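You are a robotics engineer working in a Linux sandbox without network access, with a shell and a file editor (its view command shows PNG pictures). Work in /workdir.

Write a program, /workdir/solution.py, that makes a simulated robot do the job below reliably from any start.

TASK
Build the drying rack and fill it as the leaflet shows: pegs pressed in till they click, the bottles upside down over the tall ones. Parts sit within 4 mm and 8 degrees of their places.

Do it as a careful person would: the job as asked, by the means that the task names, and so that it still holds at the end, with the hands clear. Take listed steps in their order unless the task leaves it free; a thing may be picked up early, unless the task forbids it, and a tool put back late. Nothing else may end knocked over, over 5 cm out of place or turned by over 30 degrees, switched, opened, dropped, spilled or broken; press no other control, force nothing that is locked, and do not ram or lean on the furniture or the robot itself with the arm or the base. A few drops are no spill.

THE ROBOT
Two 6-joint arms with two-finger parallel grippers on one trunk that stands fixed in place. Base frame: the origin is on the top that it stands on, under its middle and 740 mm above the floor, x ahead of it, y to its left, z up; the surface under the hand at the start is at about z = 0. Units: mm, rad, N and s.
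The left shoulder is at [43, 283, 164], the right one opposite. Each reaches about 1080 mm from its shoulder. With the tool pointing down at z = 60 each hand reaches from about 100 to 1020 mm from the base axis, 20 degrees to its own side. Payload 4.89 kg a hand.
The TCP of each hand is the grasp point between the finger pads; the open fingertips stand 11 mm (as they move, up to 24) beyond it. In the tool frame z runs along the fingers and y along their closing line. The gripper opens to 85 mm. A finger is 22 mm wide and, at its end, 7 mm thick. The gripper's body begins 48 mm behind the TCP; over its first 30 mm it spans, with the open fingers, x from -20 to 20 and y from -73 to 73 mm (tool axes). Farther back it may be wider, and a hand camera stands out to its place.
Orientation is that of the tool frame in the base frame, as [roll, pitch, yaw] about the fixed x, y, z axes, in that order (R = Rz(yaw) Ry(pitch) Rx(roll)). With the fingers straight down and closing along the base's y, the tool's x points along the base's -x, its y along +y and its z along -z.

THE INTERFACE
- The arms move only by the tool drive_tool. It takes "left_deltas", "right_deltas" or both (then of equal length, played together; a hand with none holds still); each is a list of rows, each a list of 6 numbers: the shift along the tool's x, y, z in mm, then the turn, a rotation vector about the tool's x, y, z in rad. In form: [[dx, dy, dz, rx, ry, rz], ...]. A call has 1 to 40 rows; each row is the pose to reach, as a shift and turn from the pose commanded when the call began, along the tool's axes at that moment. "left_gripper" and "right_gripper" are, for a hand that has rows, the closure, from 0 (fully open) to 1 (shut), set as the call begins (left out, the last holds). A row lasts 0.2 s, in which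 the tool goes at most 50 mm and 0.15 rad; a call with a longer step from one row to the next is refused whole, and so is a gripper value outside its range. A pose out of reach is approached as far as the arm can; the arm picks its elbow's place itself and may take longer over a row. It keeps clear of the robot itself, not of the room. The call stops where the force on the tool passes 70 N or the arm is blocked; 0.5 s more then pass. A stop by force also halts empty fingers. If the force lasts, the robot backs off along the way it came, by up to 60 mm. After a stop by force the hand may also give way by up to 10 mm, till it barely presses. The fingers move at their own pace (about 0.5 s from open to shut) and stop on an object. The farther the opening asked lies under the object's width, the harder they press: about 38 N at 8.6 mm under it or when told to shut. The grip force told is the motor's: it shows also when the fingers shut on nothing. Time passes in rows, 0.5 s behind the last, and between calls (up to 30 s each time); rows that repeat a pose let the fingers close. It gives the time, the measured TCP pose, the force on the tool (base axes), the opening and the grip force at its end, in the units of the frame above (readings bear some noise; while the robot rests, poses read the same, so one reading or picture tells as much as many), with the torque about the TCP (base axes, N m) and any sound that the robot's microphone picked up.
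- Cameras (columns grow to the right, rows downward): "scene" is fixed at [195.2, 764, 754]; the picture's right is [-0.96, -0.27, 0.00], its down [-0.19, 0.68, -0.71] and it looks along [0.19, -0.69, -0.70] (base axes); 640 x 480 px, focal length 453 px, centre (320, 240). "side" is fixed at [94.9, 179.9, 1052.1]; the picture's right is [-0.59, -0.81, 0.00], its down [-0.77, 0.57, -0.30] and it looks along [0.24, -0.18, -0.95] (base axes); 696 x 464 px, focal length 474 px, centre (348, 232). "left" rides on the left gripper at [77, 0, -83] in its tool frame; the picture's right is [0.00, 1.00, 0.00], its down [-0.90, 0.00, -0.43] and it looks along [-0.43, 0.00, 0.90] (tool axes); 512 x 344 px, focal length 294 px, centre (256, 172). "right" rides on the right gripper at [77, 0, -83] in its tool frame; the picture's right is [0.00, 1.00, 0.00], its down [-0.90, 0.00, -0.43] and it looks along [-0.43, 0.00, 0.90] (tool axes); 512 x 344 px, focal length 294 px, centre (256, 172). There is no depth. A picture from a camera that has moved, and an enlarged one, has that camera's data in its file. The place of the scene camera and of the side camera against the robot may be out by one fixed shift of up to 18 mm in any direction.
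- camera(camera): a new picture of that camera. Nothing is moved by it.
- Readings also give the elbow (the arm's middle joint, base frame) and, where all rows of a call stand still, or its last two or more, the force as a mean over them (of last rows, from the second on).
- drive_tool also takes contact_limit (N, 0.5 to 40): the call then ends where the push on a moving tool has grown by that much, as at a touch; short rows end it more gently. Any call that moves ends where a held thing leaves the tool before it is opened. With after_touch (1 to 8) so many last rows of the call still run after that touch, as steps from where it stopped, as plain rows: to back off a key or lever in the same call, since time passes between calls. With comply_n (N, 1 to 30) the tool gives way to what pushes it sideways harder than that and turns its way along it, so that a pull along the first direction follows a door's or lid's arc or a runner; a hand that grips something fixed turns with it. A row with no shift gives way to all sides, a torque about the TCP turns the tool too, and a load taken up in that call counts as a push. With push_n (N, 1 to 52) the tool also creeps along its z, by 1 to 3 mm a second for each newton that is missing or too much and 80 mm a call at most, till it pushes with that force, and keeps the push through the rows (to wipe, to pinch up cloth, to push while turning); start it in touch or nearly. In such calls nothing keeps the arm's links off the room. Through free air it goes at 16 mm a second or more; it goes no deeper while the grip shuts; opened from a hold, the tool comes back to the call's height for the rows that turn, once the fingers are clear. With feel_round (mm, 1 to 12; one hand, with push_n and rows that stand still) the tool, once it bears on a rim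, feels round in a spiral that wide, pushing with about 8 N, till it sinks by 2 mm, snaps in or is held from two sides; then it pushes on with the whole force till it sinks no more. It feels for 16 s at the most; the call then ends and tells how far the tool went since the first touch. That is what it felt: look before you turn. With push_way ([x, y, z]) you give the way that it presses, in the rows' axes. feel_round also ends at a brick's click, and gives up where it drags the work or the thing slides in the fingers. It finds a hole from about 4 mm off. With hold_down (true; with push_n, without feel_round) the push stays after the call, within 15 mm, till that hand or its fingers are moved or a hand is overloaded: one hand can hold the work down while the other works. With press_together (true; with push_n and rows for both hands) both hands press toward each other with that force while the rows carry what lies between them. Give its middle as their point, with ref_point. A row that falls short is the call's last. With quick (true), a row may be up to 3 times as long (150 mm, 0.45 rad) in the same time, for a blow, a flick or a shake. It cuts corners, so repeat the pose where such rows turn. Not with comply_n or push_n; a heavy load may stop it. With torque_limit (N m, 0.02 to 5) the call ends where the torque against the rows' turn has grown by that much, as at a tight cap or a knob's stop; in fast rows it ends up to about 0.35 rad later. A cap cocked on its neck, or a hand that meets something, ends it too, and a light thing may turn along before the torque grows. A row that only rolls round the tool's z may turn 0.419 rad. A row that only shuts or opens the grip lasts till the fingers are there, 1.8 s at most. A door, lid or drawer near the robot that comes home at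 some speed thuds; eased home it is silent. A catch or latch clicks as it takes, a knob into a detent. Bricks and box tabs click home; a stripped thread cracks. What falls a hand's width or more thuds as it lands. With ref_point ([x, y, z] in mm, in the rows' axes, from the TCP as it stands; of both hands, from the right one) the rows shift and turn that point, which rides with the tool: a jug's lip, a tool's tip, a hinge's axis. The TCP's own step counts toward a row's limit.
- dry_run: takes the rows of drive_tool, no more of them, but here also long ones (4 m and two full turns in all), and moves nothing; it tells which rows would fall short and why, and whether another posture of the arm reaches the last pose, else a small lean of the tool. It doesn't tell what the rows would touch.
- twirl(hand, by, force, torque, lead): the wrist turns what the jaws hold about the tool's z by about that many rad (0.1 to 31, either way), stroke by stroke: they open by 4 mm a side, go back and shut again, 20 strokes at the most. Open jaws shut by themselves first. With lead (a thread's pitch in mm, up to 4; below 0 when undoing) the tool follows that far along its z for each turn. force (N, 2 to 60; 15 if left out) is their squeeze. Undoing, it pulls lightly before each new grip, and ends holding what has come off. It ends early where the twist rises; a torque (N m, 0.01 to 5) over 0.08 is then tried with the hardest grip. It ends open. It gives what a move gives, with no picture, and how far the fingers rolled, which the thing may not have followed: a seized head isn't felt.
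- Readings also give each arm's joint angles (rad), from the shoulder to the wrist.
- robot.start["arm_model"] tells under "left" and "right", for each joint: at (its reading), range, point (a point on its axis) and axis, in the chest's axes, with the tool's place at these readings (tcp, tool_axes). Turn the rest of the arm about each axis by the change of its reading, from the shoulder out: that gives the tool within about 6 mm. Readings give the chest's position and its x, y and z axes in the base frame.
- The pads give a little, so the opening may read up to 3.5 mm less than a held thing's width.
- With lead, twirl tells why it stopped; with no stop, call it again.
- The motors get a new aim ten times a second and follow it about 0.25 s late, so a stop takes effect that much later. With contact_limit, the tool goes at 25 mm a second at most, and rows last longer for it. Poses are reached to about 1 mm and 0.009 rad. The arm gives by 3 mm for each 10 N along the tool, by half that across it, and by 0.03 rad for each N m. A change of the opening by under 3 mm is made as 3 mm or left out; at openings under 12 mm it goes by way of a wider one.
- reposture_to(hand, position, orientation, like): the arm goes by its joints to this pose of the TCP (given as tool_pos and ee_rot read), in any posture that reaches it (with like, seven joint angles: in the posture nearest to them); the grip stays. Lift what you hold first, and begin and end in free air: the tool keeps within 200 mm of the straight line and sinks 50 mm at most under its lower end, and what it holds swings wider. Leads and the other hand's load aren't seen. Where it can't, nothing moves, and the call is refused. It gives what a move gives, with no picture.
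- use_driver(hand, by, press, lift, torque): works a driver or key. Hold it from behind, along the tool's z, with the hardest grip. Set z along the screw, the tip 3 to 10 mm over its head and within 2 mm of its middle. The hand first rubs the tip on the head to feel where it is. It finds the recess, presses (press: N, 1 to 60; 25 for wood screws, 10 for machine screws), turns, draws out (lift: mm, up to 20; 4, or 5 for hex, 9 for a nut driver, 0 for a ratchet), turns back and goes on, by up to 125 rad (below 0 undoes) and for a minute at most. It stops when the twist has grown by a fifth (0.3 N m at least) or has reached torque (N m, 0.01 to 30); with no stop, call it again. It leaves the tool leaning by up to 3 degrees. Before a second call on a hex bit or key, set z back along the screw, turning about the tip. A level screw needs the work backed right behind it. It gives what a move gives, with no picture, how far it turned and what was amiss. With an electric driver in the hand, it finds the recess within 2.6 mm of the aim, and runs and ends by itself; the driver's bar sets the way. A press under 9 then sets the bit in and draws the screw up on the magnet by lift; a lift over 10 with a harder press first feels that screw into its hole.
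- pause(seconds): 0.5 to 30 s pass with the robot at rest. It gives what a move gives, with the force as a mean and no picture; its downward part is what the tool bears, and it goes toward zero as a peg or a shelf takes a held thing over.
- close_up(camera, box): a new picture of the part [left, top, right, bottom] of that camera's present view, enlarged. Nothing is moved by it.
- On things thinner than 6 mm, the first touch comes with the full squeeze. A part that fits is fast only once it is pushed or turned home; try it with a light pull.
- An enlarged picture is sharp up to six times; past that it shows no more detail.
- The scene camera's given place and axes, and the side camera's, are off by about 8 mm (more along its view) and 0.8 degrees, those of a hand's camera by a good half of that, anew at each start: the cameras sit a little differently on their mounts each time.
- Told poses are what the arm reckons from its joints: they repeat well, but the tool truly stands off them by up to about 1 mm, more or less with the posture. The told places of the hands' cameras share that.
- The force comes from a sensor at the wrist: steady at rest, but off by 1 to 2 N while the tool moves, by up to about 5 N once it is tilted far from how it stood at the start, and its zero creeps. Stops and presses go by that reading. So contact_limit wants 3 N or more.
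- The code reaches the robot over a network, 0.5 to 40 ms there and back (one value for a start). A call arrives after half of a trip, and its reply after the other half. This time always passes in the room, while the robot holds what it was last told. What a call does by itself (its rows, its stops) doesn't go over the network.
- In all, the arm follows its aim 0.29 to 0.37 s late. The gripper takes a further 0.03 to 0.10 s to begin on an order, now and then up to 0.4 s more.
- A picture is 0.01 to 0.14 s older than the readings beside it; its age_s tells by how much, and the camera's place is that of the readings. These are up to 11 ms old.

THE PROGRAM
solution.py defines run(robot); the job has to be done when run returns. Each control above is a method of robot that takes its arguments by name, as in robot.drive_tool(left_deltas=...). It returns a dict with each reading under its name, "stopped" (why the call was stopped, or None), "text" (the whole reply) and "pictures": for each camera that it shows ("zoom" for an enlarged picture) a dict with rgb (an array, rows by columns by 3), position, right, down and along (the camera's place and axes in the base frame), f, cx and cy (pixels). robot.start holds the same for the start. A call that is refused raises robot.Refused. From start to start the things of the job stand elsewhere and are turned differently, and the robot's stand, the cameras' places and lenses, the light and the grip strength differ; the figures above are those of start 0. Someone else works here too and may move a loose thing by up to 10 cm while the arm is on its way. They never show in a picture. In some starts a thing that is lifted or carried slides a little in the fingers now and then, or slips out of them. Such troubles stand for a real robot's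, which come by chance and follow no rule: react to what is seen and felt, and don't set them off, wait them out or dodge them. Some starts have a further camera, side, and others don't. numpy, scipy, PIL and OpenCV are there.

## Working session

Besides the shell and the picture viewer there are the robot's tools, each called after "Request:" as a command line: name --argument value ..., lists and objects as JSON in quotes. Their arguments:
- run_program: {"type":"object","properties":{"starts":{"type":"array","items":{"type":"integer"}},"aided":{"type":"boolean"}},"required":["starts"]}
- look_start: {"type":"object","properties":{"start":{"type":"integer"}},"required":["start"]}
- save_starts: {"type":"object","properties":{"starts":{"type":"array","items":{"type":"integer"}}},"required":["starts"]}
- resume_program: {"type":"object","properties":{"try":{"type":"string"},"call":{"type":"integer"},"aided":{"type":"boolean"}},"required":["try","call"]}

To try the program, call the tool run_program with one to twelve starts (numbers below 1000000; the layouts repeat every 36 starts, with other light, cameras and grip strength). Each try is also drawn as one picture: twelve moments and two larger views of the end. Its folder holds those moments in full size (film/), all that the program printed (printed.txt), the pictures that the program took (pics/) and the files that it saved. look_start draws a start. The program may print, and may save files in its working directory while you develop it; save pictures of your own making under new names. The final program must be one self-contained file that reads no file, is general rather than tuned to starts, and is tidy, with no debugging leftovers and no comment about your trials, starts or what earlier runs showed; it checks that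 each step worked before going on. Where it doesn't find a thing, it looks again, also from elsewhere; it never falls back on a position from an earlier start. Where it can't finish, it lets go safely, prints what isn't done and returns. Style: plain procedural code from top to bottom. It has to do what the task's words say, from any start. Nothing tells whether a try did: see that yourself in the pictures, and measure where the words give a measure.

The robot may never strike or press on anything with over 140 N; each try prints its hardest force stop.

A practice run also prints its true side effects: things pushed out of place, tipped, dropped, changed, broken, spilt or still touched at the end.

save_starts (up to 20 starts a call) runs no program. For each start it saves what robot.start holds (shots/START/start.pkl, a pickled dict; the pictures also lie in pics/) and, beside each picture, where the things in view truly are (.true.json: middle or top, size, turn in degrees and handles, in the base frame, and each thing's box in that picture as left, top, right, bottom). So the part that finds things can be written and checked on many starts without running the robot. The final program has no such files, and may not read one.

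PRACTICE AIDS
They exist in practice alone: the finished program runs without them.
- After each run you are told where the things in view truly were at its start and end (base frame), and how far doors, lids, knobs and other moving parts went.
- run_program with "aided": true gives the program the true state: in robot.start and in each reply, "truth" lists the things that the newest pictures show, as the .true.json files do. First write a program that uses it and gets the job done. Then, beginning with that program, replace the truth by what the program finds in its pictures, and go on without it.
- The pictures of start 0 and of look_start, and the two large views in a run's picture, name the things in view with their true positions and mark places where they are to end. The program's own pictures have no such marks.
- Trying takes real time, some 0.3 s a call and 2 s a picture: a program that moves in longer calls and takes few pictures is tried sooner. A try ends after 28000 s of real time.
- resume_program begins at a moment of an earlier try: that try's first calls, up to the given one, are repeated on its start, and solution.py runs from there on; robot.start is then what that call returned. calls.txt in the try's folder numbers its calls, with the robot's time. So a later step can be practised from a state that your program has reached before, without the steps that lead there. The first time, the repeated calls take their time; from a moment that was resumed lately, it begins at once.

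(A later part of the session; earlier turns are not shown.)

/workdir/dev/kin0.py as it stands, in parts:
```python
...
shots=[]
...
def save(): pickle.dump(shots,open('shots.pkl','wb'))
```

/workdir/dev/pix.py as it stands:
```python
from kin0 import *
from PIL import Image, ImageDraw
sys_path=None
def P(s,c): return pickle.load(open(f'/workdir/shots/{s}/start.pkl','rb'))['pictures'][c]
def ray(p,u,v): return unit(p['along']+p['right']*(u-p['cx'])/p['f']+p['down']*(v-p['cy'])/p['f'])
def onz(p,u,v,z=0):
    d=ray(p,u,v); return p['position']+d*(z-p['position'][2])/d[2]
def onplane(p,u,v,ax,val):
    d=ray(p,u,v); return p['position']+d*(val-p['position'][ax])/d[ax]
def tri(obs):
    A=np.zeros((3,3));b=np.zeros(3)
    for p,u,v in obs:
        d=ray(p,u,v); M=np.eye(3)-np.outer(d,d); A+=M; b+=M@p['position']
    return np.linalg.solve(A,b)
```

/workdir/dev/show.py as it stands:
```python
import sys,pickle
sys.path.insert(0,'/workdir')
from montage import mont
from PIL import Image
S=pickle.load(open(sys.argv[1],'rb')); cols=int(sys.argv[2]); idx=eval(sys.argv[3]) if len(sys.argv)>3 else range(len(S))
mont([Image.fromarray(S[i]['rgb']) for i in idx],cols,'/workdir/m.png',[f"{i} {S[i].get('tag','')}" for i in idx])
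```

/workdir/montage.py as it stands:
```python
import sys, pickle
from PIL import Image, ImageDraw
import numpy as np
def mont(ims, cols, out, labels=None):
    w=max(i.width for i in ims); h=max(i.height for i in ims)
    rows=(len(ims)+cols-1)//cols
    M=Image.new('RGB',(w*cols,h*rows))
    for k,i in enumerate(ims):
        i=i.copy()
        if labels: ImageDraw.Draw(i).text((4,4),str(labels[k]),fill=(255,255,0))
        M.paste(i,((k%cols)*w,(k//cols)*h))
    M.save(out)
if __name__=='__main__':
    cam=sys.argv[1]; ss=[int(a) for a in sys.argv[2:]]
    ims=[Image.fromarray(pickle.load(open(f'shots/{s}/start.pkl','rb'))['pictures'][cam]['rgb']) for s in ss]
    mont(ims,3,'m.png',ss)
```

Request:
run_program --starts '[1]'

```text
start 1: the program ran to its end; ended at 46 s after 33 calls; force stops 0; side effects: dr leaflet is still touched; picture: runs/006_start1/film.png
truly, at the start (base frame, mm): white peg deck middle [410.0, 250.0, 24.0], turned -90.0 degrees; small blue bottle middle [396.0, -206.0, 62.0], turned 90.0 degrees; small blue bottle middle [384.0, -292.0, 62.0], turned 176.0 degrees; small blue bottle middle [500.0, -360.0, 62.0], turned -74.0 degrees; black collar middle [288.0, 344.0, 15.0], turned 142.0 degrees; orange seal middle [315.0, -200.0, 17.0], turned -90.0 degrees; black collar middle [299.0, 152.0, 15.0], turned -145.0 degrees; orange seal middle [315.0, -275.0, 17.0], turned -90.0 degrees; teal brush holder middle [267.0, -347.0, 37.0], turned 2.0 degrees; pink neck brush middle [382.0, -355.0, 70.0], turned -90.0 degrees; tall green peg middle [230.0, -190.0, 51.0], turned -90.0 degrees; tall green peg middle [230.0, -245.0, 51.0], turned -90.0 degrees; tall green peg middle [230.0, -300.0, 51.0], turned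 -90.0 degrees; short yellow peg middle [205.0, 241.0, 12.0], turned -101.0 degrees; short yellow peg middle [167.0, 270.0, 6.0], turned 153.0 degrees; short yellow peg middle [165.0, 321.0, 6.0], turned 30.0 degrees
truly, at the end (base frame, mm): white peg deck middle [410.0, 250.0, 24.0], turned -90.0 degrees; small blue bottle middle [396.0, -206.0, 62.0], turned 90.0 degrees; small blue bottle middle [384.0, -292.0, 62.0], turned 176.0 degrees; small blue bottle middle [500.0, -360.0, 62.0], turned -74.0 degrees; black collar middle [288.0, 344.0, 15.0], turned 142.0 degrees; orange seal middle [315.0, -200.0, 17.0], turned -90.0 degrees; black collar middle [299.0, 152.0, 15.0], turned -145.0 degrees; orange seal middle [315.0, -275.0, 17.0], turned -90.0 degrees; teal brush holder middle [267.0, -347.0, 37.0], turned 2.0 degrees; pink neck brush middle [382.0, -355.0, 70.0], turned -90.0 degrees; tall green peg middle [230.0, -190.0, 51.0], turned -90.0 degrees; tall green peg middle [230.0, -245.0, 51.0], turned -90.0 degrees; tall green peg middle [230.0, -300.0, 51.0], turned -90.0 degrees; short yellow peg middle [205.0, 241.0, 12.0], turned -101.0 degrees; short yellow peg middle [167.0, 270.0, 6.0], turned 153.0 degrees; short yellow peg middle [165.0, 321.0, 6.0], turned 30.0 degrees
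 8, 9, 10, 11, 12, 13, 14, 15, 16, 17, 18, 19, 20, 21, 22, 23, 24, 25, 26 (row 2: the arm would meet the other arm; short by 46.0 mm and 0.0 rad; no clear posture reaches the last pose from here)
[ 0.64030504 -0.24777192  2.38973535  3.18680414  1.44839978  1.50004107] [ 0.08654109  0.80929393  1.44600159 -0.0423735   0.84779339 -0.531844  ]
STOPPED stopped in row 19 (right hand): the arm was blocked; the commanded pose is now the measured one
off right 17.71792379542284 0.11301326191634443 time: 41.9
left_tool_pos: [350.1, 0.5, 331.1]
left_ee_rot: [-2.091, 0.003, -2.351]
left_contact_force: [2.8, 6.3, 2.4]
left_moment: [-0.25, 0.39, -0.84]
left_finger_gap: 12.8
left_grip_force: 0.1
left_joint angles: [0.641, -0.25, 0.0, 2.389, 3.185, 1.452, 1.497]
left_elbow: [-28.0, 477.0, 576.0]
right_tool_pos: [433.3, -105.9, 260.6]
right_ee_rot: [0.202, -1.107, -0.941]
right_contact_force: [-2.6, 5.9, 1.9]
right_moment: [0.27, 0.01, 0.31]
right_finger_gap: 20.8
right_grip_force: 0.1
right_joint angles: [0.068, 0.757, 0.0, 1.461, 0.044, 0.883, -0.513]
right_elbow: [351.0, -392.9, 473.1]
right joints allow a turn about the tool's z of: [3.491, -2.443]
the right forearm leant on something, up to 54 N
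chest position: [0.0, -0.1, 164.0]
chest axes: [[1.0, 0.0, 0.0001], [0.0, 1.0, 0.0], [-0.0001, 0.0, 1.0]]
stops so far: 1
stopped in row 19 (right hand): the arm was blocked; the commanded pose is now the measured one
coaxial row1=120 step4 : every row is in reach
time: 45.0
left_tool_pos: [350.1, 0.4, 331.1]
left_ee_rot: [-2.091, 0.003, -2.351]
left_contact_force: [2.5, 5.8, 2.3]
left_mean force: [2.87, 6.31, 2.24]
left_moment: [-0.22, 0.37, -0.77]
left_finger_gap: 12.8
left_grip_force: 0.1
left_joint angles: [0.642, -0.25, 0.0, 2.389, 3.185, 1.452, 1.497]
left_elbow: [-28.0, 477.0, 576.0]
right_tool_pos: [383.4, -32.5, 303.5]
right_ee_rot: [0.007, -1.05, -0.786]
right_contact_force: [-2.5, 6.5, 1.7]
right_mean force: [-2.48, 6.15, 1.51]
right_moment: [0.37, 0.05, 0.29]
right_finger_gap: 20.8
right_grip_force: 0.0
right_joint angles: [0.215, 0.698, 0.0, 1.522, -0.159, 0.757, -0.654]
right_elbow: [326.0, -355.1, 489.0]
right joints allow a turn about the tool's z of: [3.665, -2.269]
the right forearm leant on something, up to 4 N
chest position: [0.0, -0.1, 164.0]
chest axes: [[1.0, 0.0, 0.0], [0.0, 1.0, 0.0], [0.0, 0.0, 1.0]]
stops so far: 1
STOPPED stopped in row 5 (right hand): the arm was blocked (forearm on something outside); the commanded pose is now the measured one
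```

```bash
cd /workdir; grep -a "camera " runs/006_start1/printed.txt | cut -c1-330; python3 dev/show.py runs/006_start1/shots.pkl 3 "[0,1,2,3,4,10]"
```

```text
camera out z30 rows3=200 step5 : right hand would fall short: row 3, 4, 5, 6, 7, 8, 9, 10, 11, 12, 13, 14, 15, 16, 17, 18, 19, 20, 21, 22, 23, 24, 25, 26 (row 3: the arm would meet the other arm; short by 43.0 mm and 0.0 rad; no clear posture reaches the last pose from here)
camera out z80 rows3=200 step5 : right hand would fall short: row 3, 4, 5, 6, 7, 8, 9, 10, 11, 12, 13, 14, 15, 16, 17, 18, 19, 20, 21, 22, 23, 24, 25, 26 (row 3: the arm would meet the other arm; short by 62.0 mm and 0.0 rad; no clear posture reaches the last pose from here)
camera side z30 rows3=200 step5 : right hand would fall short: row 1, 2, 3, 4, 5, 6, 7, 8, 9, 10, 11, 12, 13, 14, 15, 16, 17, 18, 19, 20, 21, 22, 23, 24, 25, 26 (row 1: joint 6 at its end (1 is at the shoulder); short by 1.0 mm and 0.122 rad; no clear posture reaches the last pose from here)
camera side z80 rows3=200 step5 : right hand would fall short: row 1, 2, 3, 4, 5, 6, 7, 8, 9, 10, 11, 12, 13, 14, 15, 16, 17, 18, 19, 20, 21, 22, 23, 24, 25, 26 (row 1: joint 6 at its end (1 is at the shoulder); short by 1.0 mm and 0.122 rad; no clear posture reaches the last pose from here)
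camera in z30 rows3=200 step5 : right hand would fall short: row 3, 4, 5, 6, 7, 8, 9, 10, 11, 12, 13, 14, 15, 16, 17, 18, 19, 20, 21, 22, 23, 24, 25, 26 (row 3: the arm would meet the other arm; short by 69.0 mm and 0.0 rad; no clear posture reaches the last pose from here)
camera in z80 rows3=200 step5 : right hand would fall short: row 2, 3, 4, 5, 6, 7, 8, 9, 10, 11, 12, 13, 14, 15, 16, 17, 18, 19, 20, 21, 22, 23, 24, 25, 26 (row 2: the arm would meet the other arm; short by 46.0 mm and 0.0 rad; no clear posture reaches the last pose from here)
```

View /workdir/m.png

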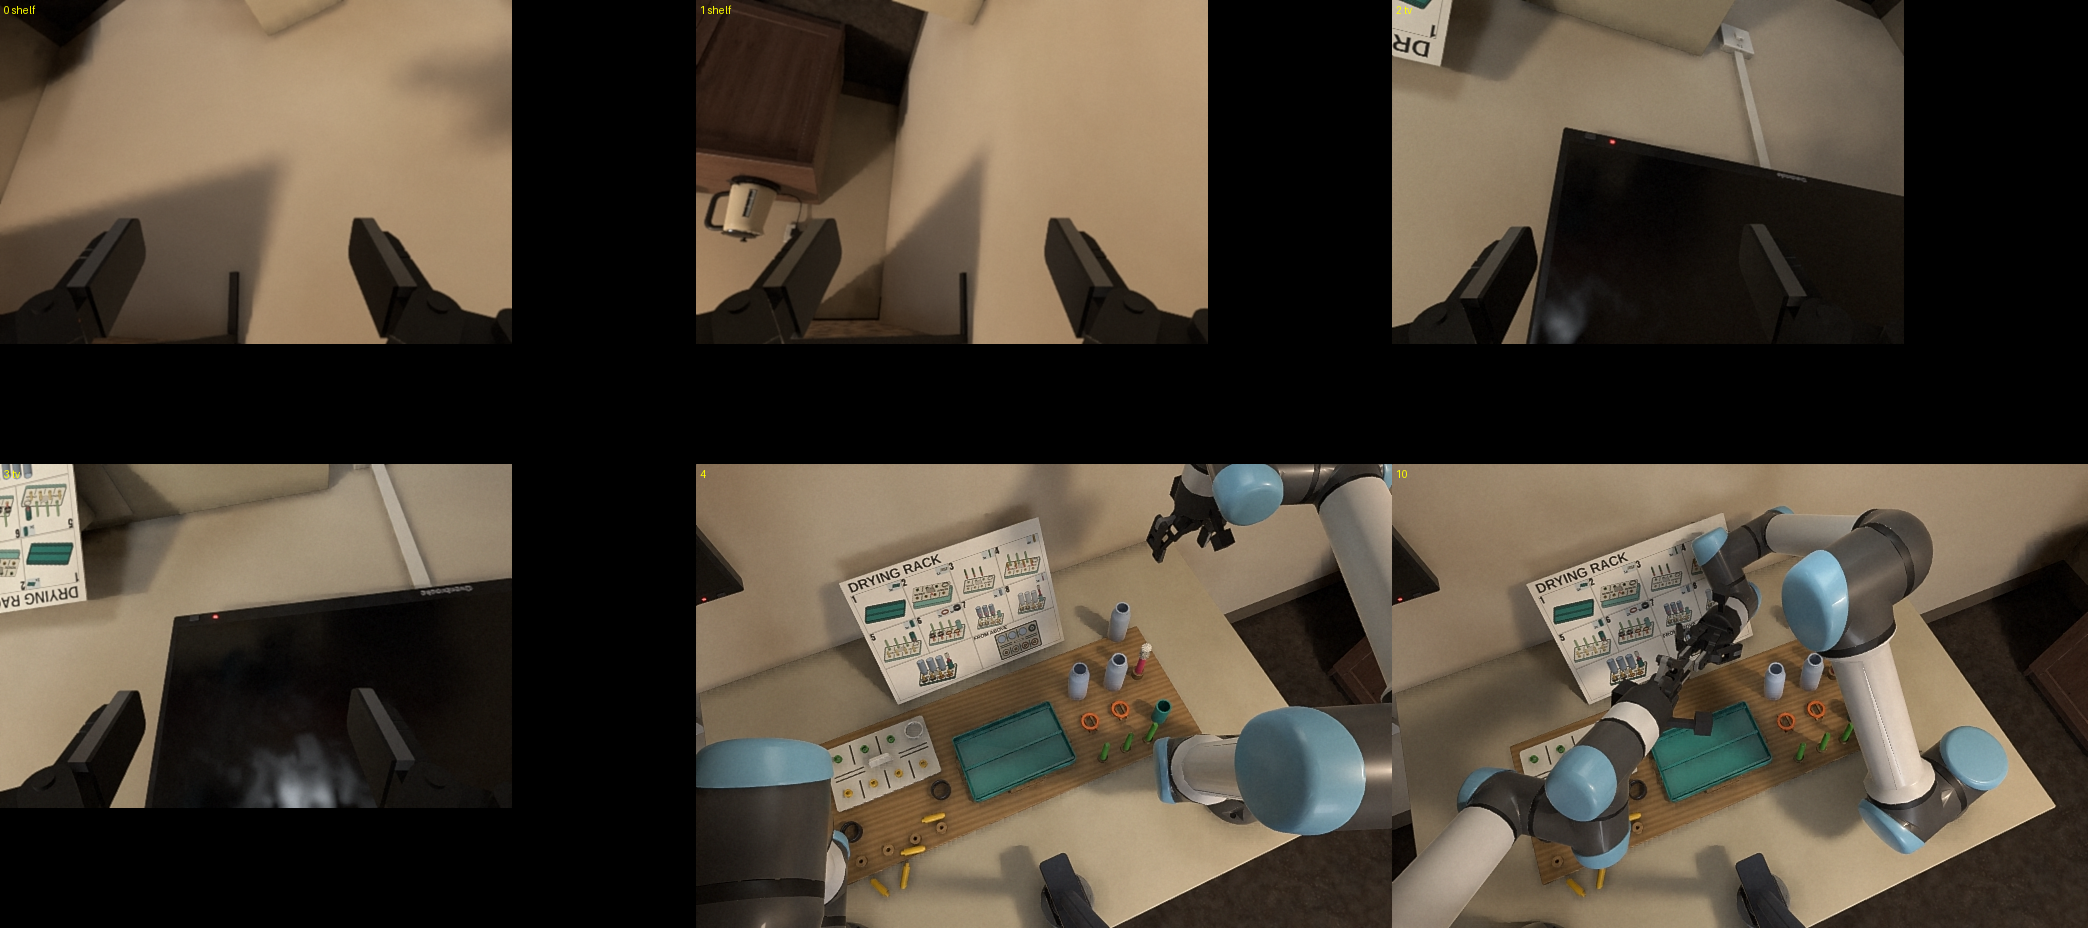

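```bash
cd /workdir/dev; python3 - <<'E'
from pix import *
np.set_printoptions(precision=0,suppress=True,linewidth=150)
S=pickle.load(open('../runs/006_start1/shots.pkl','rb'))
print('tv corner',tri([(S[2],172,128),(S[3],174,154)]),'tv led',tri([(S[2],220,142),(S[3],215,153)]), tri([(S[2],172,128),(S[3],174,154),(S[4],8,135)]))
print('bracket',tri([(S[0],234,272),(S[1],267,273)]))
print('table corner', onz(S[0],272,36),onz(S[2],312,54),onz(S[4],470,80),onz(S[4],664,342))
print('room corner',onz(S[2],1857-1392,10,-740),onz(S[1],213,100,-740))
p3=P(3,'side'); p19=P(19,'side'); p28=P(28,'side');p32=P(32,'side'); p16=P(16,'side')
print('low shelf corner',tri([(p3,490,196),(p19,(1243-999)*696/333,(818-720)*464/240),(p28,(1835-1665)*696/333,(395-240)*464/240)]),[onplane(p32,(590-333)*696/333,(763-720)*464/240,0,x) for x in (500,550,600)])
print('upper shelf',[onplane(p3,372,2,0,x) for x in (500,550)],[onplane(p3,690,130,0,x) for x in (500,550)],[onplane(p28,(1848-1665)*696/333,(310-240)*464/240,0,x) for x in (500,550)],p3['position'],p28['position'],p32['position'])
Image.fromarray(np.hstack([p28['rgb'],p19['rgb'],P(27,'side')['rgb']])).save('../m.png')
E
```

```text
tv corner [689. 332. 315.] tv led [687. 394. 322.] [627. 358. 371.]
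bracket [ 744. -716.  498.]
table corner [ 747. -633.    0.] [737. 594.   0.] [ 726. -624.    0.] [ -68. -639.    0.]
room corner [ 782. 1477. -740.] [  826. -1867.  -740.]
low shelf corner [ 259. -859.  779.] [array([ 500., -367.,  495.]), array([ 550., -237.,  436.]), array([ 600., -106.,  376.])]
upper shelf [array([500.,  32., 829.]), array([550., 112., 796.])] [array([  500., -1047.,   922.]), array([  550., -1020.,   895.])] [array([  500.,  3959., -2935.]), array([  550.,  5013., -3806.])] [ -524. -1611.  1490.] [  253. -1256.  1377.] [  238. -1055.   806.]
```

View /workdir/m.png

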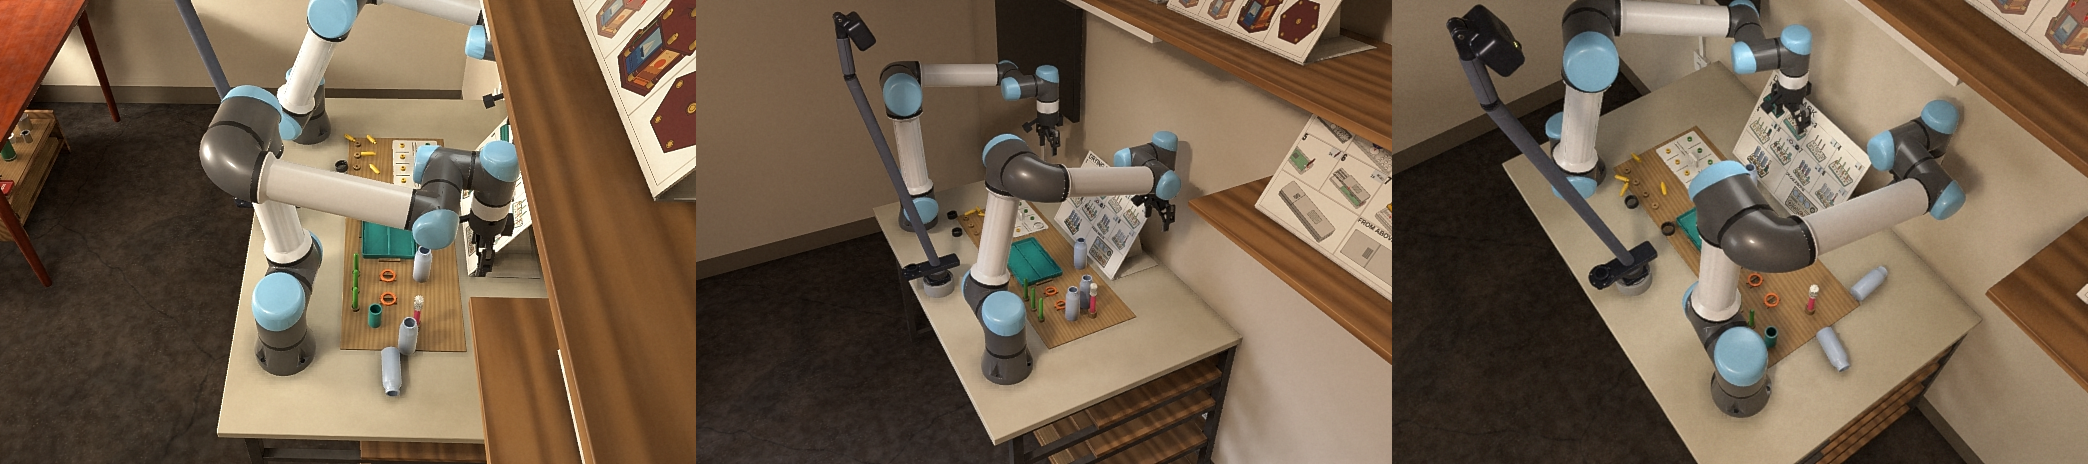

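```bash
cd /workdir/dev; python3 - <<'E'
from pix import *
np.set_printoptions(precision=0,suppress=True,linewidth=150)
p3=P(3,'side'); p19=P(19,'side'); p28=P(28,'side'); p27=dict(P(27,'side')); p27['position']=p27['position']+[50,0,0]
print(tri([(p28,470,297),(p19,492,202),(p27,594,294),(p3,490,196)]), tri([(p19,458,42),(p27,564,82)]))
E
cat > p1_geometry.py <<'E'
"""Build the drying rack as the leaflet shows and fill it.

The hand cameras are calibrated on the sockets of the deck. Every part is then found by its colour and
outline, gripped, passed to the other hand if it has to be turned over, put in, and looked at again.
Lengths are in mm; poses are 4 x 4 matrices in the base frame.
"""
import itertools

import cv2
import numpy as np
from scipy.optimize import least_squares
from scipy.spatial.transform import Rotation

X, Y, Z = np.eye(3)
HANDS = ("left", "right")
OTHER = {"left": "right", "right": "left"}

# Parts as (height, radius) outlines about the axis that points up in the finished rack.
OUTLINES = {
    "green peg": [(0, 2.7), (1, 3.65), (8, 3.65), (8, 6.6), (80, 6.6), (86, 3.6)],
    "yellow peg": [(0, 2.7), (1, 3.65), (8, 3.65), (8, 6.6), (42, 6.6), (48, 3.6)],
    "holder": [(0, 16.5), (62, 16.5)],
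    "collar": [(0, 19.7), (18, 19.7), (18, 16.0), (0, 16.0), (0, 19.7)],
    "seal": [(0, 19.7), (6, 19.7), (6, 14.3), (0, 14.3), (0, 19.7)],
    "bottle": [(0, 16.0), (13, 16.0), (18, 20.0), (24, 21.8), (110, 21.8), (112, 20.0)],
    "brush": [(0, 8.0), (88, 8.0), (88, 11.0), (128, 11.0)],
}
LENGTH = {kind: max(h for h, _ in outline) for kind, outline in OUTLINES.items()}
RADIUS = {kind: max(r for _, r in outline) for kind, outline in OUTLINES.items()}
RINGS = ("collar", "seal")

# The deck, from the middle of its upper face, with x toward the green row.
DECK_HALF = (71.5, 111.5)
DECK_THICKNESS = 5.0
SOCKET_HEIGHT = 9.0
YELLOW_SOCKETS = [(-41, 81), (-41, 27), (-41, -27), (-41, -81)]
GREEN_SOCKETS = [(41, 84), (41, 26), (41, -32)]
HOLDER_SEAT = (41, -84)
TAB_HALF = (4.0, 23.0)
TAB_TOP = 31.0

# The tray, and the board that it is fixed on, from the middle of the tray at table level.
TRAY_HALF = (75.5, 115.5)
TRAY_RIM = 27.0
BOARD = ((-119, 188), (-405, 400), (0, 6))
STANDS = ([(-90, 195 + 55 * i, 10.7, 16) for i in range(4)] + [(-85, -170 - 55 * i, 10.7, 16) for i in range(3)]
          + [(67, -335, 13.5, 22)])
RAILS = [((-22, 22), (y - 12, y + 12), (6, 14)) for y in (-180, -255)]
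CHOCKS = [((-83, 83), (-42, 42), (6, 14)), ((-30, 30), (-123, 123), (6, 14))]
FURNITURE = [((415, 900), (-2000, 2000), (-100, 2000)), ((368, 900), (345, 2000), (305, 2000)),
             ((110, 900), (-2000, -590), (480, 2000)), ((90, 900), (-2000, 2000), (930, 2000))]
ABOVE_THINGS = 135.0

# The right arm; the left one is its mirror image.
SHOULDER = np.array([60.0, -420.0, 164.0])
UPPER_ARM, FOREARM, SIDE_STEP, WRIST, TOOL = 425.0, 392.0, 134.0, 100.0, 242.0
JOINT_LOW = np.array([-2.9, -1.6, 0.25, -1.08, 0.3, -2.98])
JOINT_HIGH = np.array([2.9, 1.9, 2.8, 4.7, 2.8, 2.98])
JOINT_LEVERS = np.array([750.0, 750.0, 550.0, 330.0, 280.0, 110.0])
LIMB_RADII = np.array([60.0, 61.0, 52.0, 59.0, 42.0, 42.0, 42.0, 41.0])
FULL_GAP = 85.0

job = {}


class Trouble(Exception):
    """A step has not worked out; it may be tried again."""


# ---------------------------------------------------------------- poses

def unit(v):
    return np.asarray(v, float) / np.linalg.norm(v, axis=-1, keepdims=True)


def frame(place, z=Z, x=X):
    """The pose at a place with this z axis, its x axis as near to x as can be."""
    z = unit(z)
    y = np.cross(z, x)
    y = unit(y if np.linalg.norm(y) > 1e-6 else np.cross(z, np.roll(x, 1)))
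    pose = np.eye(4)
    pose[:3] = np.column_stack([np.cross(y, z), y, z, place])
    return pose


def turn(vector, place=(0, 0, 0)):
    """The pose of a rotation vector and a place; also of many at once."""
    rotation = Rotation.from_rotvec(vector).as_matrix()
    pose = np.zeros(rotation.shape[:-2] + (4, 4))
    pose[..., :3, :3], pose[..., :3, 3], pose[..., 3, 3] = rotation, place, 1
    return pose


def shifted(pose, by):
    pose = np.array(pose)
    pose[..., :3, 3] += by
    return pose


def apply(pose, points):
    return np.asarray(points, float) @ np.swapaxes(pose[..., :3, :3], -1, -2) + pose[..., None, :3, 3]


def steps(start, ends):
    """The shifts and rotation vectors from one pose to others, along its own axes."""
    relative = np.linalg.inv(start) @ ends
    return relative[..., :3, 3], Rotation.from_matrix(relative[..., :3, :3]).as_rotvec()


def angle(a, b):
    return np.degrees(np.arccos(np.clip(np.dot(unit(a), unit(b)), -1, 1)))


def straight(start, end, step=45.0):
    """Poses on the straight way to the end pose."""
    shift, rotation = steps(start, end)
    count = int(max(np.linalg.norm(shift) / step, np.linalg.norm(rotation) / 0.14)) + 1
    shares = np.linspace(0, 1, count + 1)[1:, None]
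    return start @ turn(shares * rotation, shares * shift)


# ---------------------------------------------------------------- kinematics

def mirror(hand):
    return np.array([1.0, -1.0 if hand == "left" else 1.0, 1.0, 1.0])


def forward(hand, joints):
    """The tool pose, and the two ends of each limb from the base to the gripper."""
    q = [np.asarray(joints, float)[..., i, None] for i in range(6)]
    out, side = np.cos(q[0]) * X + np.sin(q[0]) * Y, np.cos(q[0]) * Y - np.sin(q[0]) * X
    shoulder = SHOULDER + 0 * out
    elbow = shoulder + UPPER_ARM * (np.sin(q[1]) * out + np.cos(q[1]) * Z)
    wrist = elbow + FOREARM * (np.sin(q[1] + q[2]) * out + np.cos(q[1] + q[2]) * Z)
    pitch = q[1] + q[2] - q[3]
    link = np.cos(pitch) * out - np.sin(pitch) * Z
    z = np.cos(q[4]) * side - np.sin(q[4]) * (np.cos(pitch) * Z + np.sin(pitch) * out)
    x = -np.cos(q[5]) * link - np.sin(q[5]) * np.cross(z, link)
    knee = wrist + SIDE_STEP * side
    hub = knee + WRIST * link
    pose = np.zeros(z.shape[:-1] + (4, 4))
    pose[..., :3, :], pose[..., 3, 3] = np.stack([x, np.cross(z, x), z, hub + TOOL * z], -1), 1
    limbs = [(shoulder - 160 * Z, shoulder + 8 * Z), (shoulder, shoulder + 150 * side),
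             (shoulder + 138 * side, elbow + 138 * side), (elbow + 150 * side, elbow + 20 * side),
             (elbow + 7 * side, wrist + 7 * side), (wrist - 12 * side, knee), (knee - 18 * link, hub),
             (hub - 18 * z, hub + 110 * z)]
    flip = mirror(hand)
    return pose * np.outer(flip, flip), np.stack([np.stack(ends, -2) for ends in limbs], -3) * flip[:3]


def inverse(hand, pose):
    """The joint angles for a tool pose with the elbow up; not a number where it is out of reach."""
    pose = pose * np.outer(mirror(hand), mirror(hand))
    x, z = pose[..., :3, 0], pose[..., :3, 2]
    hub = pose[..., :3, 3] - TOOL * z - SHOULDER
    with np.errstate(invalid="ignore"):
        pan = np.arctan2(hub[..., 1], hub[..., 0]) - np.arcsin(SIDE_STEP / np.hypot(hub[..., 0], hub[..., 1]))
        out = np.cos(pan)[..., None] * X + np.sin(pan)[..., None] * Y
        pitch = np.arctan2(-(z * out).sum(-1), -z[..., 2])
        link = np.cos(pitch)[..., None] * out - np.sin(pitch)[..., None] * Z
        wrist = hub - WRIST * link
        ahead, up = (wrist * out).sum(-1), wrist[..., 2]
        elbow = np.arccos((ahead ** 2 + up ** 2 - UPPER_ARM ** 2 - FOREARM ** 2) / (2 * UPPER_ARM * FOREARM))
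        lift = np.arctan2(ahead, up) - np.arctan2(FOREARM * np.sin(elbow), UPPER_ARM + FOREARM * np.cos(elbow))
        bend = (lift + elbow - pitch + 1.3) % (2 * np.pi) - 1.3
        swing = np.arccos((z * np.cross(Z, out)).sum(-1))
        roll = np.arctan2(-(x * np.cross(z, link)).sum(-1), -(x * link).sum(-1))
    return np.stack([pan, lift, elbow, bend, swing, roll], -1)


def in_range(joints):
    return ((joints > JOINT_LOW) & (joints < JOINT_HIGH)).all(-1)


def tool(hand):
    rotation = Rotation.from_euler("xyz", job["now"][hand + "_ee_rot"])
    return turn(rotation.as_rotvec(), job["now"][hand + "_tool_pos"])


def posture(hand):
    return np.delete(job["now"][hand + "_joint angles"], 2)


def gap(hand):
    return job["now"][hand + "_finger_gap"]


def fingertip(opening):
    """How far the fingertips stand beyond the TCP at this opening."""
    return np.sqrt(57.5 ** 2 - (opening / 2 - 5.7) ** 2) - 33.3


# ---------------------------------------------------------------- room for the arms

def box(pose, spans):
    """A solid as one row: middle, axes, half sizes, whether it is round, and the thickness of its skin."""
    spans = np.array(spans, float)
    return np.r_[apply(pose, [spans.mean(1)])[0], pose[:3, :3].T.ravel(), np.diff(spans)[:, 0] / 2, 0, 0]


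def cylinder(start, end, radius, skin=0.0):
    start, end = np.asarray(start, float), np.asarray(end, float)
    axes = frame(start, end - start)[:3, :3]
    return np.r_[(start + end) / 2, axes.T.ravel(), radius, radius, np.linalg.norm(end - start) / 2, 1, skin]


def distances(points, solids):
    """The signed distance from each point to the nearest of the solids."""
    solids = np.array(solids).reshape(-1, 17)
    low, high = points.reshape(-1, 3).min(0), points.reshape(-1, 3).max(0)
    reach = (np.abs(solids[:, 3:12].reshape(-1, 3, 3)) * solids[:, 12:15, None]).sum(1) + solids[:, 16:] + 100
    solids = solids[((solids[:, :3] + reach > low) & (solids[:, :3] - reach < high)).all(1)].astype(np.float32)
    if not len(solids):
        return np.full(points.shape[:-1], 100.0)
    points = points.astype(np.float32)
    a, b, c = [np.abs(points @ solids[:, i:i + 3].T - (solids[:, :3] * solids[:, i:i + 3]).sum(1)) for i in (3, 6, 9)]
    is_round = solids[:, 15] > 0
    a = np.where(is_round, np.sqrt(a * a + b * b), a) - solids[:, 12]
    b = np.where(is_round, np.float32(-1e3), b - solids[:, 13])
    c = c - solids[:, 14]
    outside = np.sqrt(np.maximum(a, 0) ** 2 + np.maximum(b, 0) ** 2 + np.maximum(c, 0) ** 2)
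    return (outside + np.minimum(np.maximum(np.maximum(a, b), c), 0) - solids[:, 16]).min(-1)


def finger_boxes(opening):
    """The spans of the two pads and of the plates behind them, in the tool frame."""
    half, tip = opening / 2, fingertip(opening)
    return [((-width, width), sorted((side * (half + near), side * (half + far))), (tip - 40, tip - short))
            for side in (1, -1) for width, near, far, short in ((11, 0, 7.5, 0), (7.5, 7.5, 13, 4.5))]


def hand_balls(opening):
    """Balls (x, y, z, radius) that cover the gripper and its camera, in the tool frame, without the fingers."""
    half, tip, shut = opening / 2, fingertip(opening), 1 - opening / FULL_GAP
    joint, crank = np.array([half + 24, tip - 52]), np.array([62 - 7 * shut, -87 + 24 * shut])
    knuckle, root = np.array([half + 8, tip - 47]), np.array([13, -77])
    balls = [(80, 0, -98, 22), (52, 0, -115, 10), (-42, 0, -92, 20), (-42, 0, -108, 20), (0, 0, -118, 40)]
    for side in (1, -1):
        balls += [(0, side * 14, -70, 22), (0, side * 28, -85, 20), (0, side * (half + 15), tip - 50, 13)]
        balls += [(x, side * y, z, 9) for x in (-6, 6) for y, z in np.linspace(joint, crank, 4)]
        balls += [(x, side * y, z, 7) for x in (-11, 11) for y, z in np.linspace(knuckle, root, 3, endpoint=False)]
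    return np.array(balls, float)


def finger_points(opening):
    """Points along the edges and faces of the fingers, as balls without a radius."""
    points = []
    for across, thick, along in finger_boxes(opening):
        points += itertools.product(np.linspace(*across, 5), thick, [along[1]], [0])
        points += itertools.product(np.linspace(*across, 3), thick, along[1] - np.array([5, 12, 22, 34]), [0])
    return np.array(points)


def part_balls(thing):
    """Balls that cover a part, in its own frame."""
    if thing["kind"] == "deck":
        return np.array([(x, y, 0, 14) for x in np.linspace(-62, 62, 5) for y in np.linspace(-102, 102, 8)])
    length, radius = LENGTH[thing["kind"]], RADIUS[thing["kind"]]
    end = max(length / 2 - 0.6 * radius, 0)
    return np.array([(0, 0, z, 1.1 * radius) for z in np.linspace(-end, end, int(length / radius) + 1)])


def part_solids(thing):
    pose = thing["pose"]
    if thing["kind"] == "deck":
        studs = [(x, y, 8.0) for x, y in YELLOW_SOCKETS + GREEN_SOCKETS] + [HOLDER_SEAT + (21.0,)]
        return ([box(pose, [(-h, h) for h in DECK_HALF] + [(-DECK_THICKNESS, 0)]),
                 box(pose, [(-h, h) for h in TAB_HALF] + [(0, TAB_TOP)])]
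                + [cylinder(*apply(pose, [(x, y, 0), (x, y, SOCKET_HEIGHT)]), r) for x, y, r in studs])
    half = LENGTH[thing["kind"]] / 2
    return [cylinder(*apply(pose, [(0, 0, -half), (0, 0, half)]), RADIUS[thing["kind"]])]


def room_solids(but=None):
    """All that stands on the table, and the furniture."""
    loose = [t for t in job["things"] if t is not but and not any(t is load for load in job["load"].values())]
    return job["fixtures"] + [solid for thing in loose for solid in part_solids(thing)]


def robot_solids(hand, joints, opening):
    """The camera mast and one arm; and, apart from them, the gripper of that arm with its load."""
    pose, limbs = forward(hand, joints)
    body = [cylinder((0, 0, 0), (0, 0, 70), 48), box(np.eye(4), ((-112, 80), (-32, 32), (68, 112))),
            cylinder((0, 0, 97), (-170, 0, 870), 0, 20), cylinder((-170, 0, 800), (-170, 0, 930), 0, 70)]
    body += [cylinder(*ends, 0, radius) for ends, radius in zip(limbs, LIMB_RADII)]
    balls = hand_balls(opening)
    gripper = [np.r_[middle, np.eye(3).ravel(), 0, 0, 0, 0, radius]
               for middle, radius in zip(apply(pose, balls[:, :3]), balls[:, 3])]
    return body, gripper + [box(pose, spans) for spans in finger_boxes(opening)]


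def limb_distances(points, ends):
    """The distance of points to the middle line of a limb, for many postures at once."""
    along = (ends[:, 1] - ends[:, 0])[:, None]
    offset = points - ends[:, :1]
    share = np.clip((offset * along).sum(-1) / (along * along).sum(-1), 0, 1)
    return np.linalg.norm(offset - share[..., None] * along, axis=-1)


def arm_balls(hand, joints, opening, load=None):
    """Balls that cover an arm in many postures: their middles and radii, the limb of each, and the limbs' ends."""
    pose, limbs = forward(hand, np.atleast_2d(joints))
    counts = (0, 3, 9, 3, 10, 4, 4, 4)
    groups = [hand_balls(opening), finger_points(opening)]
    if load is not None:
        balls = part_balls(load)
        groups.append(np.column_stack([apply(load["grip"], balls[:, :3]), balls[:, 3]]))
    middles = [np.linspace(limbs[:, i, 0], limbs[:, i, 1], count, axis=1) for i, count in enumerate(counts)]
    middles += [apply(pose, balls[:, :3]) for balls in groups]
    radii = np.concatenate([np.repeat(LIMB_RADII, counts)] + [balls[:, 3] for balls in groups])
    limb = np.repeat(np.arange(len(middles)), [m.shape[1] for m in middles])
    return np.concatenate(middles, 1), radii, limb, limbs


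def leeway(hand, joints, opening, room, other=None, load=None, travelling=False):
    """By how many mm each posture keeps its safe distances; below zero where it does not.

    other holds the robot_solids of the second arm. A travelling arm keeps wide of everything, and high
    enough to pass over any part, wherever that may have been put.
    """
    points, radii, limb, limbs = arm_balls(hand, joints, opening, load)
    margin = np.where(limb < 8, 10.0, np.where(limb == 8, 4.0, 0.8)) + 8.0 * travelling
    margin[limb < 3] = 3.0
    free = distances(points, room) - radii - margin
    if travelling:
        free = np.minimum(free, np.where(limb > 3, points[..., 2] - radii - ABOVE_THINGS, np.inf))
    if other is not None:
        free = np.minimum(free, distances(points, other[0]) - radii - np.where(limb == 9, 8.0, 18.0))
        free = np.minimum(free, distances(points, other[1]) - radii - np.where(limb < 8, 18.0, margin))
    for own, first in ((0, 4), (1, 4), (2, 5), (4, 8)):
        far = (limb >= first) & (limb != 9)
        free[:, far] = np.minimum(free[:, far], limb_distances(points[:, far], limbs[:, own])
                                  - radii[far] - LIMB_RADII[own] - 20)
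    return free.min(-1)


def other_arm(hand, joints=None):
    """The solids of the arm that is not this one, with what it holds."""
    other = OTHER[hand]
    joints = posture(other) if joints is None else joints
    body, gripper = robot_solids(other, joints, gap(other))
    load = job["load"][other]
    if load is not None:
        gripper += part_solids({"kind": load["kind"], "pose": forward(other, joints)[0] @ load["grip"]})
    return body, gripper


def effort(start, joints):
    """About how many seconds it takes from one posture to others."""
    return np.linalg.norm((joints - start) * np.array([2.4, 2.0, 1.6, 1.4, 1.4, 1.3]), axis=-1)


def way_is_free(start, end, check):
    count = int(np.linalg.norm((end - start) * JOINT_LEVERS) / 18) + 2
    way = np.linspace(start, end, count)[1:]
    return all(check(way[first::4]).all() for first in (2, 0, 1, 3) if len(way) > first)


def find_way(hand, goal):
    """Postures that lead an arm to the goal through free room, by two growing trees where need be; or None."""
    start, room, other = posture(hand), room_solids(), other_arm(hand)

    def free_by(joints):
        return leeway(hand, joints, gap(hand), room, other, job["load"][hand], travelling=True)

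    slack = np.minimum(free_by(np.array([start, goal])), 0) - 1

    def check(joints):
        near = np.array([np.linalg.norm((joints - end) * JOINT_LEVERS, axis=-1) for end in (start, goal)])
        return free_by(joints) >= np.minimum((slack[:, None] * np.clip(2 - near / 120, 0, 1)).min(0), 0)

    if way_is_free(start, goal, check):
        return [start, goal]
    random = job["random"]
    trees = [[(start, [start])], [(goal, [goal])]]
    for attempt in range(500):
        growing, facing = trees[attempt % 2], trees[1 - attempt % 2]
        aim = start + random.random() * (goal - start) + random.normal(size=6) * min(0.25 + attempt / 150, 1.0)
        node, way = min(growing, key=lambda entry: effort(entry[0], aim))
        aim = np.clip(node + (aim - node) * min(1, 1.5 / effort(node, aim)), JOINT_LOW, JOINT_HIGH)
        if not (check(aim[None])[0] and way_is_free(node, aim, check)):
            continue
        growing.append((aim, way + [aim]))
        node, rest = min(facing, key=lambda entry: effort(entry[0], aim))
        if way_is_free(aim, node, check):
            way = (way + [aim] + rest[::-1])[::-1 if attempt % 2 else 1]
            short = [0]
            while short[-1] < len(way) - 1:
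                short.append(next(i for i in range(len(way) - 1, short[-1], -1)
                                  if i == short[-1] + 1 or way_is_free(way[short[-1]], way[i], check)))
            return [way[i] for i in short]
    return None


E
cat > p2_motion.py <<'E'
# ---------------------------------------------------------------- moving

def drive(hand, poses, opening=None, **options):
    """Play poses as rows; tells why the call stopped, or None."""
    options[hand + "_deltas"] = np.hstack(steps(tool(hand), np.array(poses))).tolist()
    if opening is not None:
        options[hand + "_gripper"] = float(np.clip(1 - opening / FULL_GAP, 0, 1))
    job["now"] = job["robot"].drive_tool(**options)
    return job["now"]["stopped"]


def play(hand, poses, opening=None, settle=2):
    """Follow poses through free air, and make sure that the tool arrives."""
    poses = list(poses) + [poses[-1]] * settle
    for first in range(0, len(poses), 40):
        stopped = drive(hand, poses[first:first + 40], opening)
        if stopped:
            raise Trouble(f"the {hand} arm was stopped: {stopped}")
    shift, rotation = steps(tool(hand), poses[-1])
    if np.linalg.norm(shift) > 8 or np.linalg.norm(rotation) > 0.06:
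        raise Trouble(f"the {hand} arm fell short of its goal")


def move(hand, pose, opening=None, step=45.0, settle=2):
    play(hand, straight(tool(hand), pose, step), opening, settle)


def travel(hand, goal, opening=None):
    """Bring an arm to a posture along a free way."""
    way = find_way(hand, goal)
    if way is None:
        raise Trouble(f"there is no free way for the {hand} arm")
    way[0] = inverse(hand, tool(hand))
    fine = np.concatenate([np.linspace(a, b, int(effort(a, b) * 60) + 2) for a, b in zip(way, way[1:])])
    poses = forward(hand, fine)[0]
    shifts, rotations = steps(poses[:-1], poses[1:])
    pace = np.maximum(np.linalg.norm(shifts, axis=1) / 47, np.linalg.norm(rotations, axis=1) / 0.14)
    rows = np.r_[0, np.cumsum(np.maximum(pace, np.abs(np.diff(fine, axis=0)).max(1) / 0.2))]
    marks = np.linspace(0, rows[-1], int(rows[-1]) + 2)[1:]
    play(hand, forward(hand, np.column_stack([np.interp(marks, rows, column) for column in fine.T]))[0], opening)


def set_gap(hand, opening):
    drive(hand, [tool(hand)] * 2, opening)


def push_on(hand):
    return np.array(job["now"][hand + "_contact_force"])


E
cat > e4.py <<'E'
import pickle,time
def run(robot):
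    job.update(robot=robot, now=robot.start, things=[], fixtures=[], load={h:None for h in HANDS}, random=np.random.default_rng(0))
    travel('left',inverse('left',frame([400,420,330],-Z,-X)))
    travel('right',inverse('right',frame([400,-420,330],-Z,-X)))
    rng=np.random.default_rng(1); out=[]
    def probe(hand,gen,n,tag):
        k=0
        while k<n:
            T0,u=gen()
            P=np.array([shifted(T0,u*d) for d in np.arange(0,156,4.)]); Q=inverse(hand,P)
            Q0=inverse(hand,tool(hand))
            if not in_range(Q[:1]).all(): continue
            ok=in_range(Q); 
            Q=np.nan_to_num(Q)
            L=leeway(hand,Q,gap(hand),[],other_arm(hand))
            if L[0]<10 or not ((L<-25)&ok).any(): continue
            if not way_is_free(Q0,Q[0],lambda q:leeway(hand,q,gap(hand),[],other_arm(hand))>10): continue
            pre=forward(hand,np.linspace(Q0,Q[0],9))[0][1:-1]
            rows=np.hstack(steps(tool(hand),np.concatenate([pre,P[:33]]))).tolist()
            try: r=robot.dry_run(**{hand+'_deltas':rows})
            except robot.Refused as e: print(e); k+=1; continue
            out.append((tag,hand,Q,L,r['text'],posture(OTHER[hand]),gap(hand))); k+=1
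    def near(c,dist,zr):
        def gen():
            az=rng.uniform(-np.pi,np.pi); u=np.array([np.cos(az),np.sin(az),0])
            p=np.array(c)-u*dist+Z*rng.uniform(*zr)
            if p[0]<30: return gen()
            return turn(np.r_[rng.normal(size=2)*0.3,0],p)@frame([0,0,0],-Z,[np.cos(a:=rng.uniform(0,6.28)),np.sin(a),0]),u
        return gen
    set_gap('right',25)
    probe('right',near([60,-420,0],330,(30,150)),25,'own')
    probe('right',near([0,0,0],230,(30,200)),12,'pole')
    travel('left',np.array([-2.4,-0.3,1.87,1.57,1.57,0]))
    travel('right',inverse('right',frame([350,50,300],-Z,-X)))
    probe('right',near([60,420,0],210,(30,100)),35,'base')
    pickle.dump(out,open('probe.pkl','wb'))
E
cat p1_geometry.py p2_motion.py e4.py > ../solution.py
```

```text
[ 413. -698.  608.] [ 432. -503.  917.]
```

Request:
run_program --starts '[1]'

```text
start 1: the program ran to its end; ended at 19 s after 77 calls; force stops 0; side effects: none; picture: runs/007_start1/film.png
truly, at the start (base frame, mm): white peg deck middle [410.0, 250.0, 24.0], turned -90.0 degrees; small blue bottle middle [396.0, -206.0, 62.0], turned 90.0 degrees; small blue bottle middle [384.0, -292.0, 62.0], turned 176.0 degrees; small blue bottle middle [500.0, -360.0, 62.0], turned -74.0 degrees; black collar middle [288.0, 344.0, 15.0], turned 142.0 degrees; orange seal middle [315.0, -200.0, 17.0], turned -90.0 degrees; black collar middle [299.0, 152.0, 15.0], turned -145.0 degrees; orange seal middle [315.0, -275.0, 17.0], turned -90.0 degrees; teal brush holder middle [267.0, -347.0, 37.0], turned 2.0 degrees; pink neck brush middle [382.0, -355.0, 70.0], turned -90.0 degrees; tall green peg middle [230.0, -190.0, 51.0], turned -90.0 degrees; tall green peg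 middle [230.0, -245.0, 51.0], turned -90.0 degrees; tall green peg middle [230.0, -300.0, 51.0], turned -90.0 degrees; short yellow peg middle [205.0, 241.0, 12.0], turned -101.0 degrees; short yellow peg middle [167.0, 270.0, 6.0], turned 153.0 degrees; short yellow peg middle [165.0, 321.0, 6.0], turned 30.0 degrees
truly, at the end (base frame, mm): white peg deck middle [410.0, 250.0, 24.0], turned -90.0 degrees; small blue bottle middle [396.0, -206.0, 62.0], turned 90.0 degrees; small blue bottle middle [384.0, -292.0, 62.0], turned 176.0 degrees; small blue bottle middle [500.0, -360.0, 62.0], turned -74.0 degrees; black collar middle [288.0, 344.0, 15.0], turned 142.0 degrees; orange seal middle [315.0, -200.0, 17.0], turned -90.0 degrees; black collar middle [299.0, 152.0, 15.0], turned -145.0 degrees; orange seal middle [315.0, -275.0, 17.0], turned -90.0 degrees; teal brush holder middle [267.0, -347.0, 37.0], turned 2.0 degrees; pink neck brush middle [382.0, -355.0, 70.0], turned -90.0 degrees; tall green peg middle [230.0, -190.0, 51.0], turned -90.0 degrees; tall green peg middle [230.0, -245.0, 51.0], turned -90.0 degrees; tall green peg middle [230.0, -300.0, 51.0], turned -90.0 degrees; short yellow peg middle [205.0, 241.0, 12.0], turned -101.0 degrees; short yellow peg middle [167.0, 270.0, 6.0], turned 153.0 degrees; short yellow peg middle [165.0, 321.0, 6.0], turned 30.0 degrees
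```

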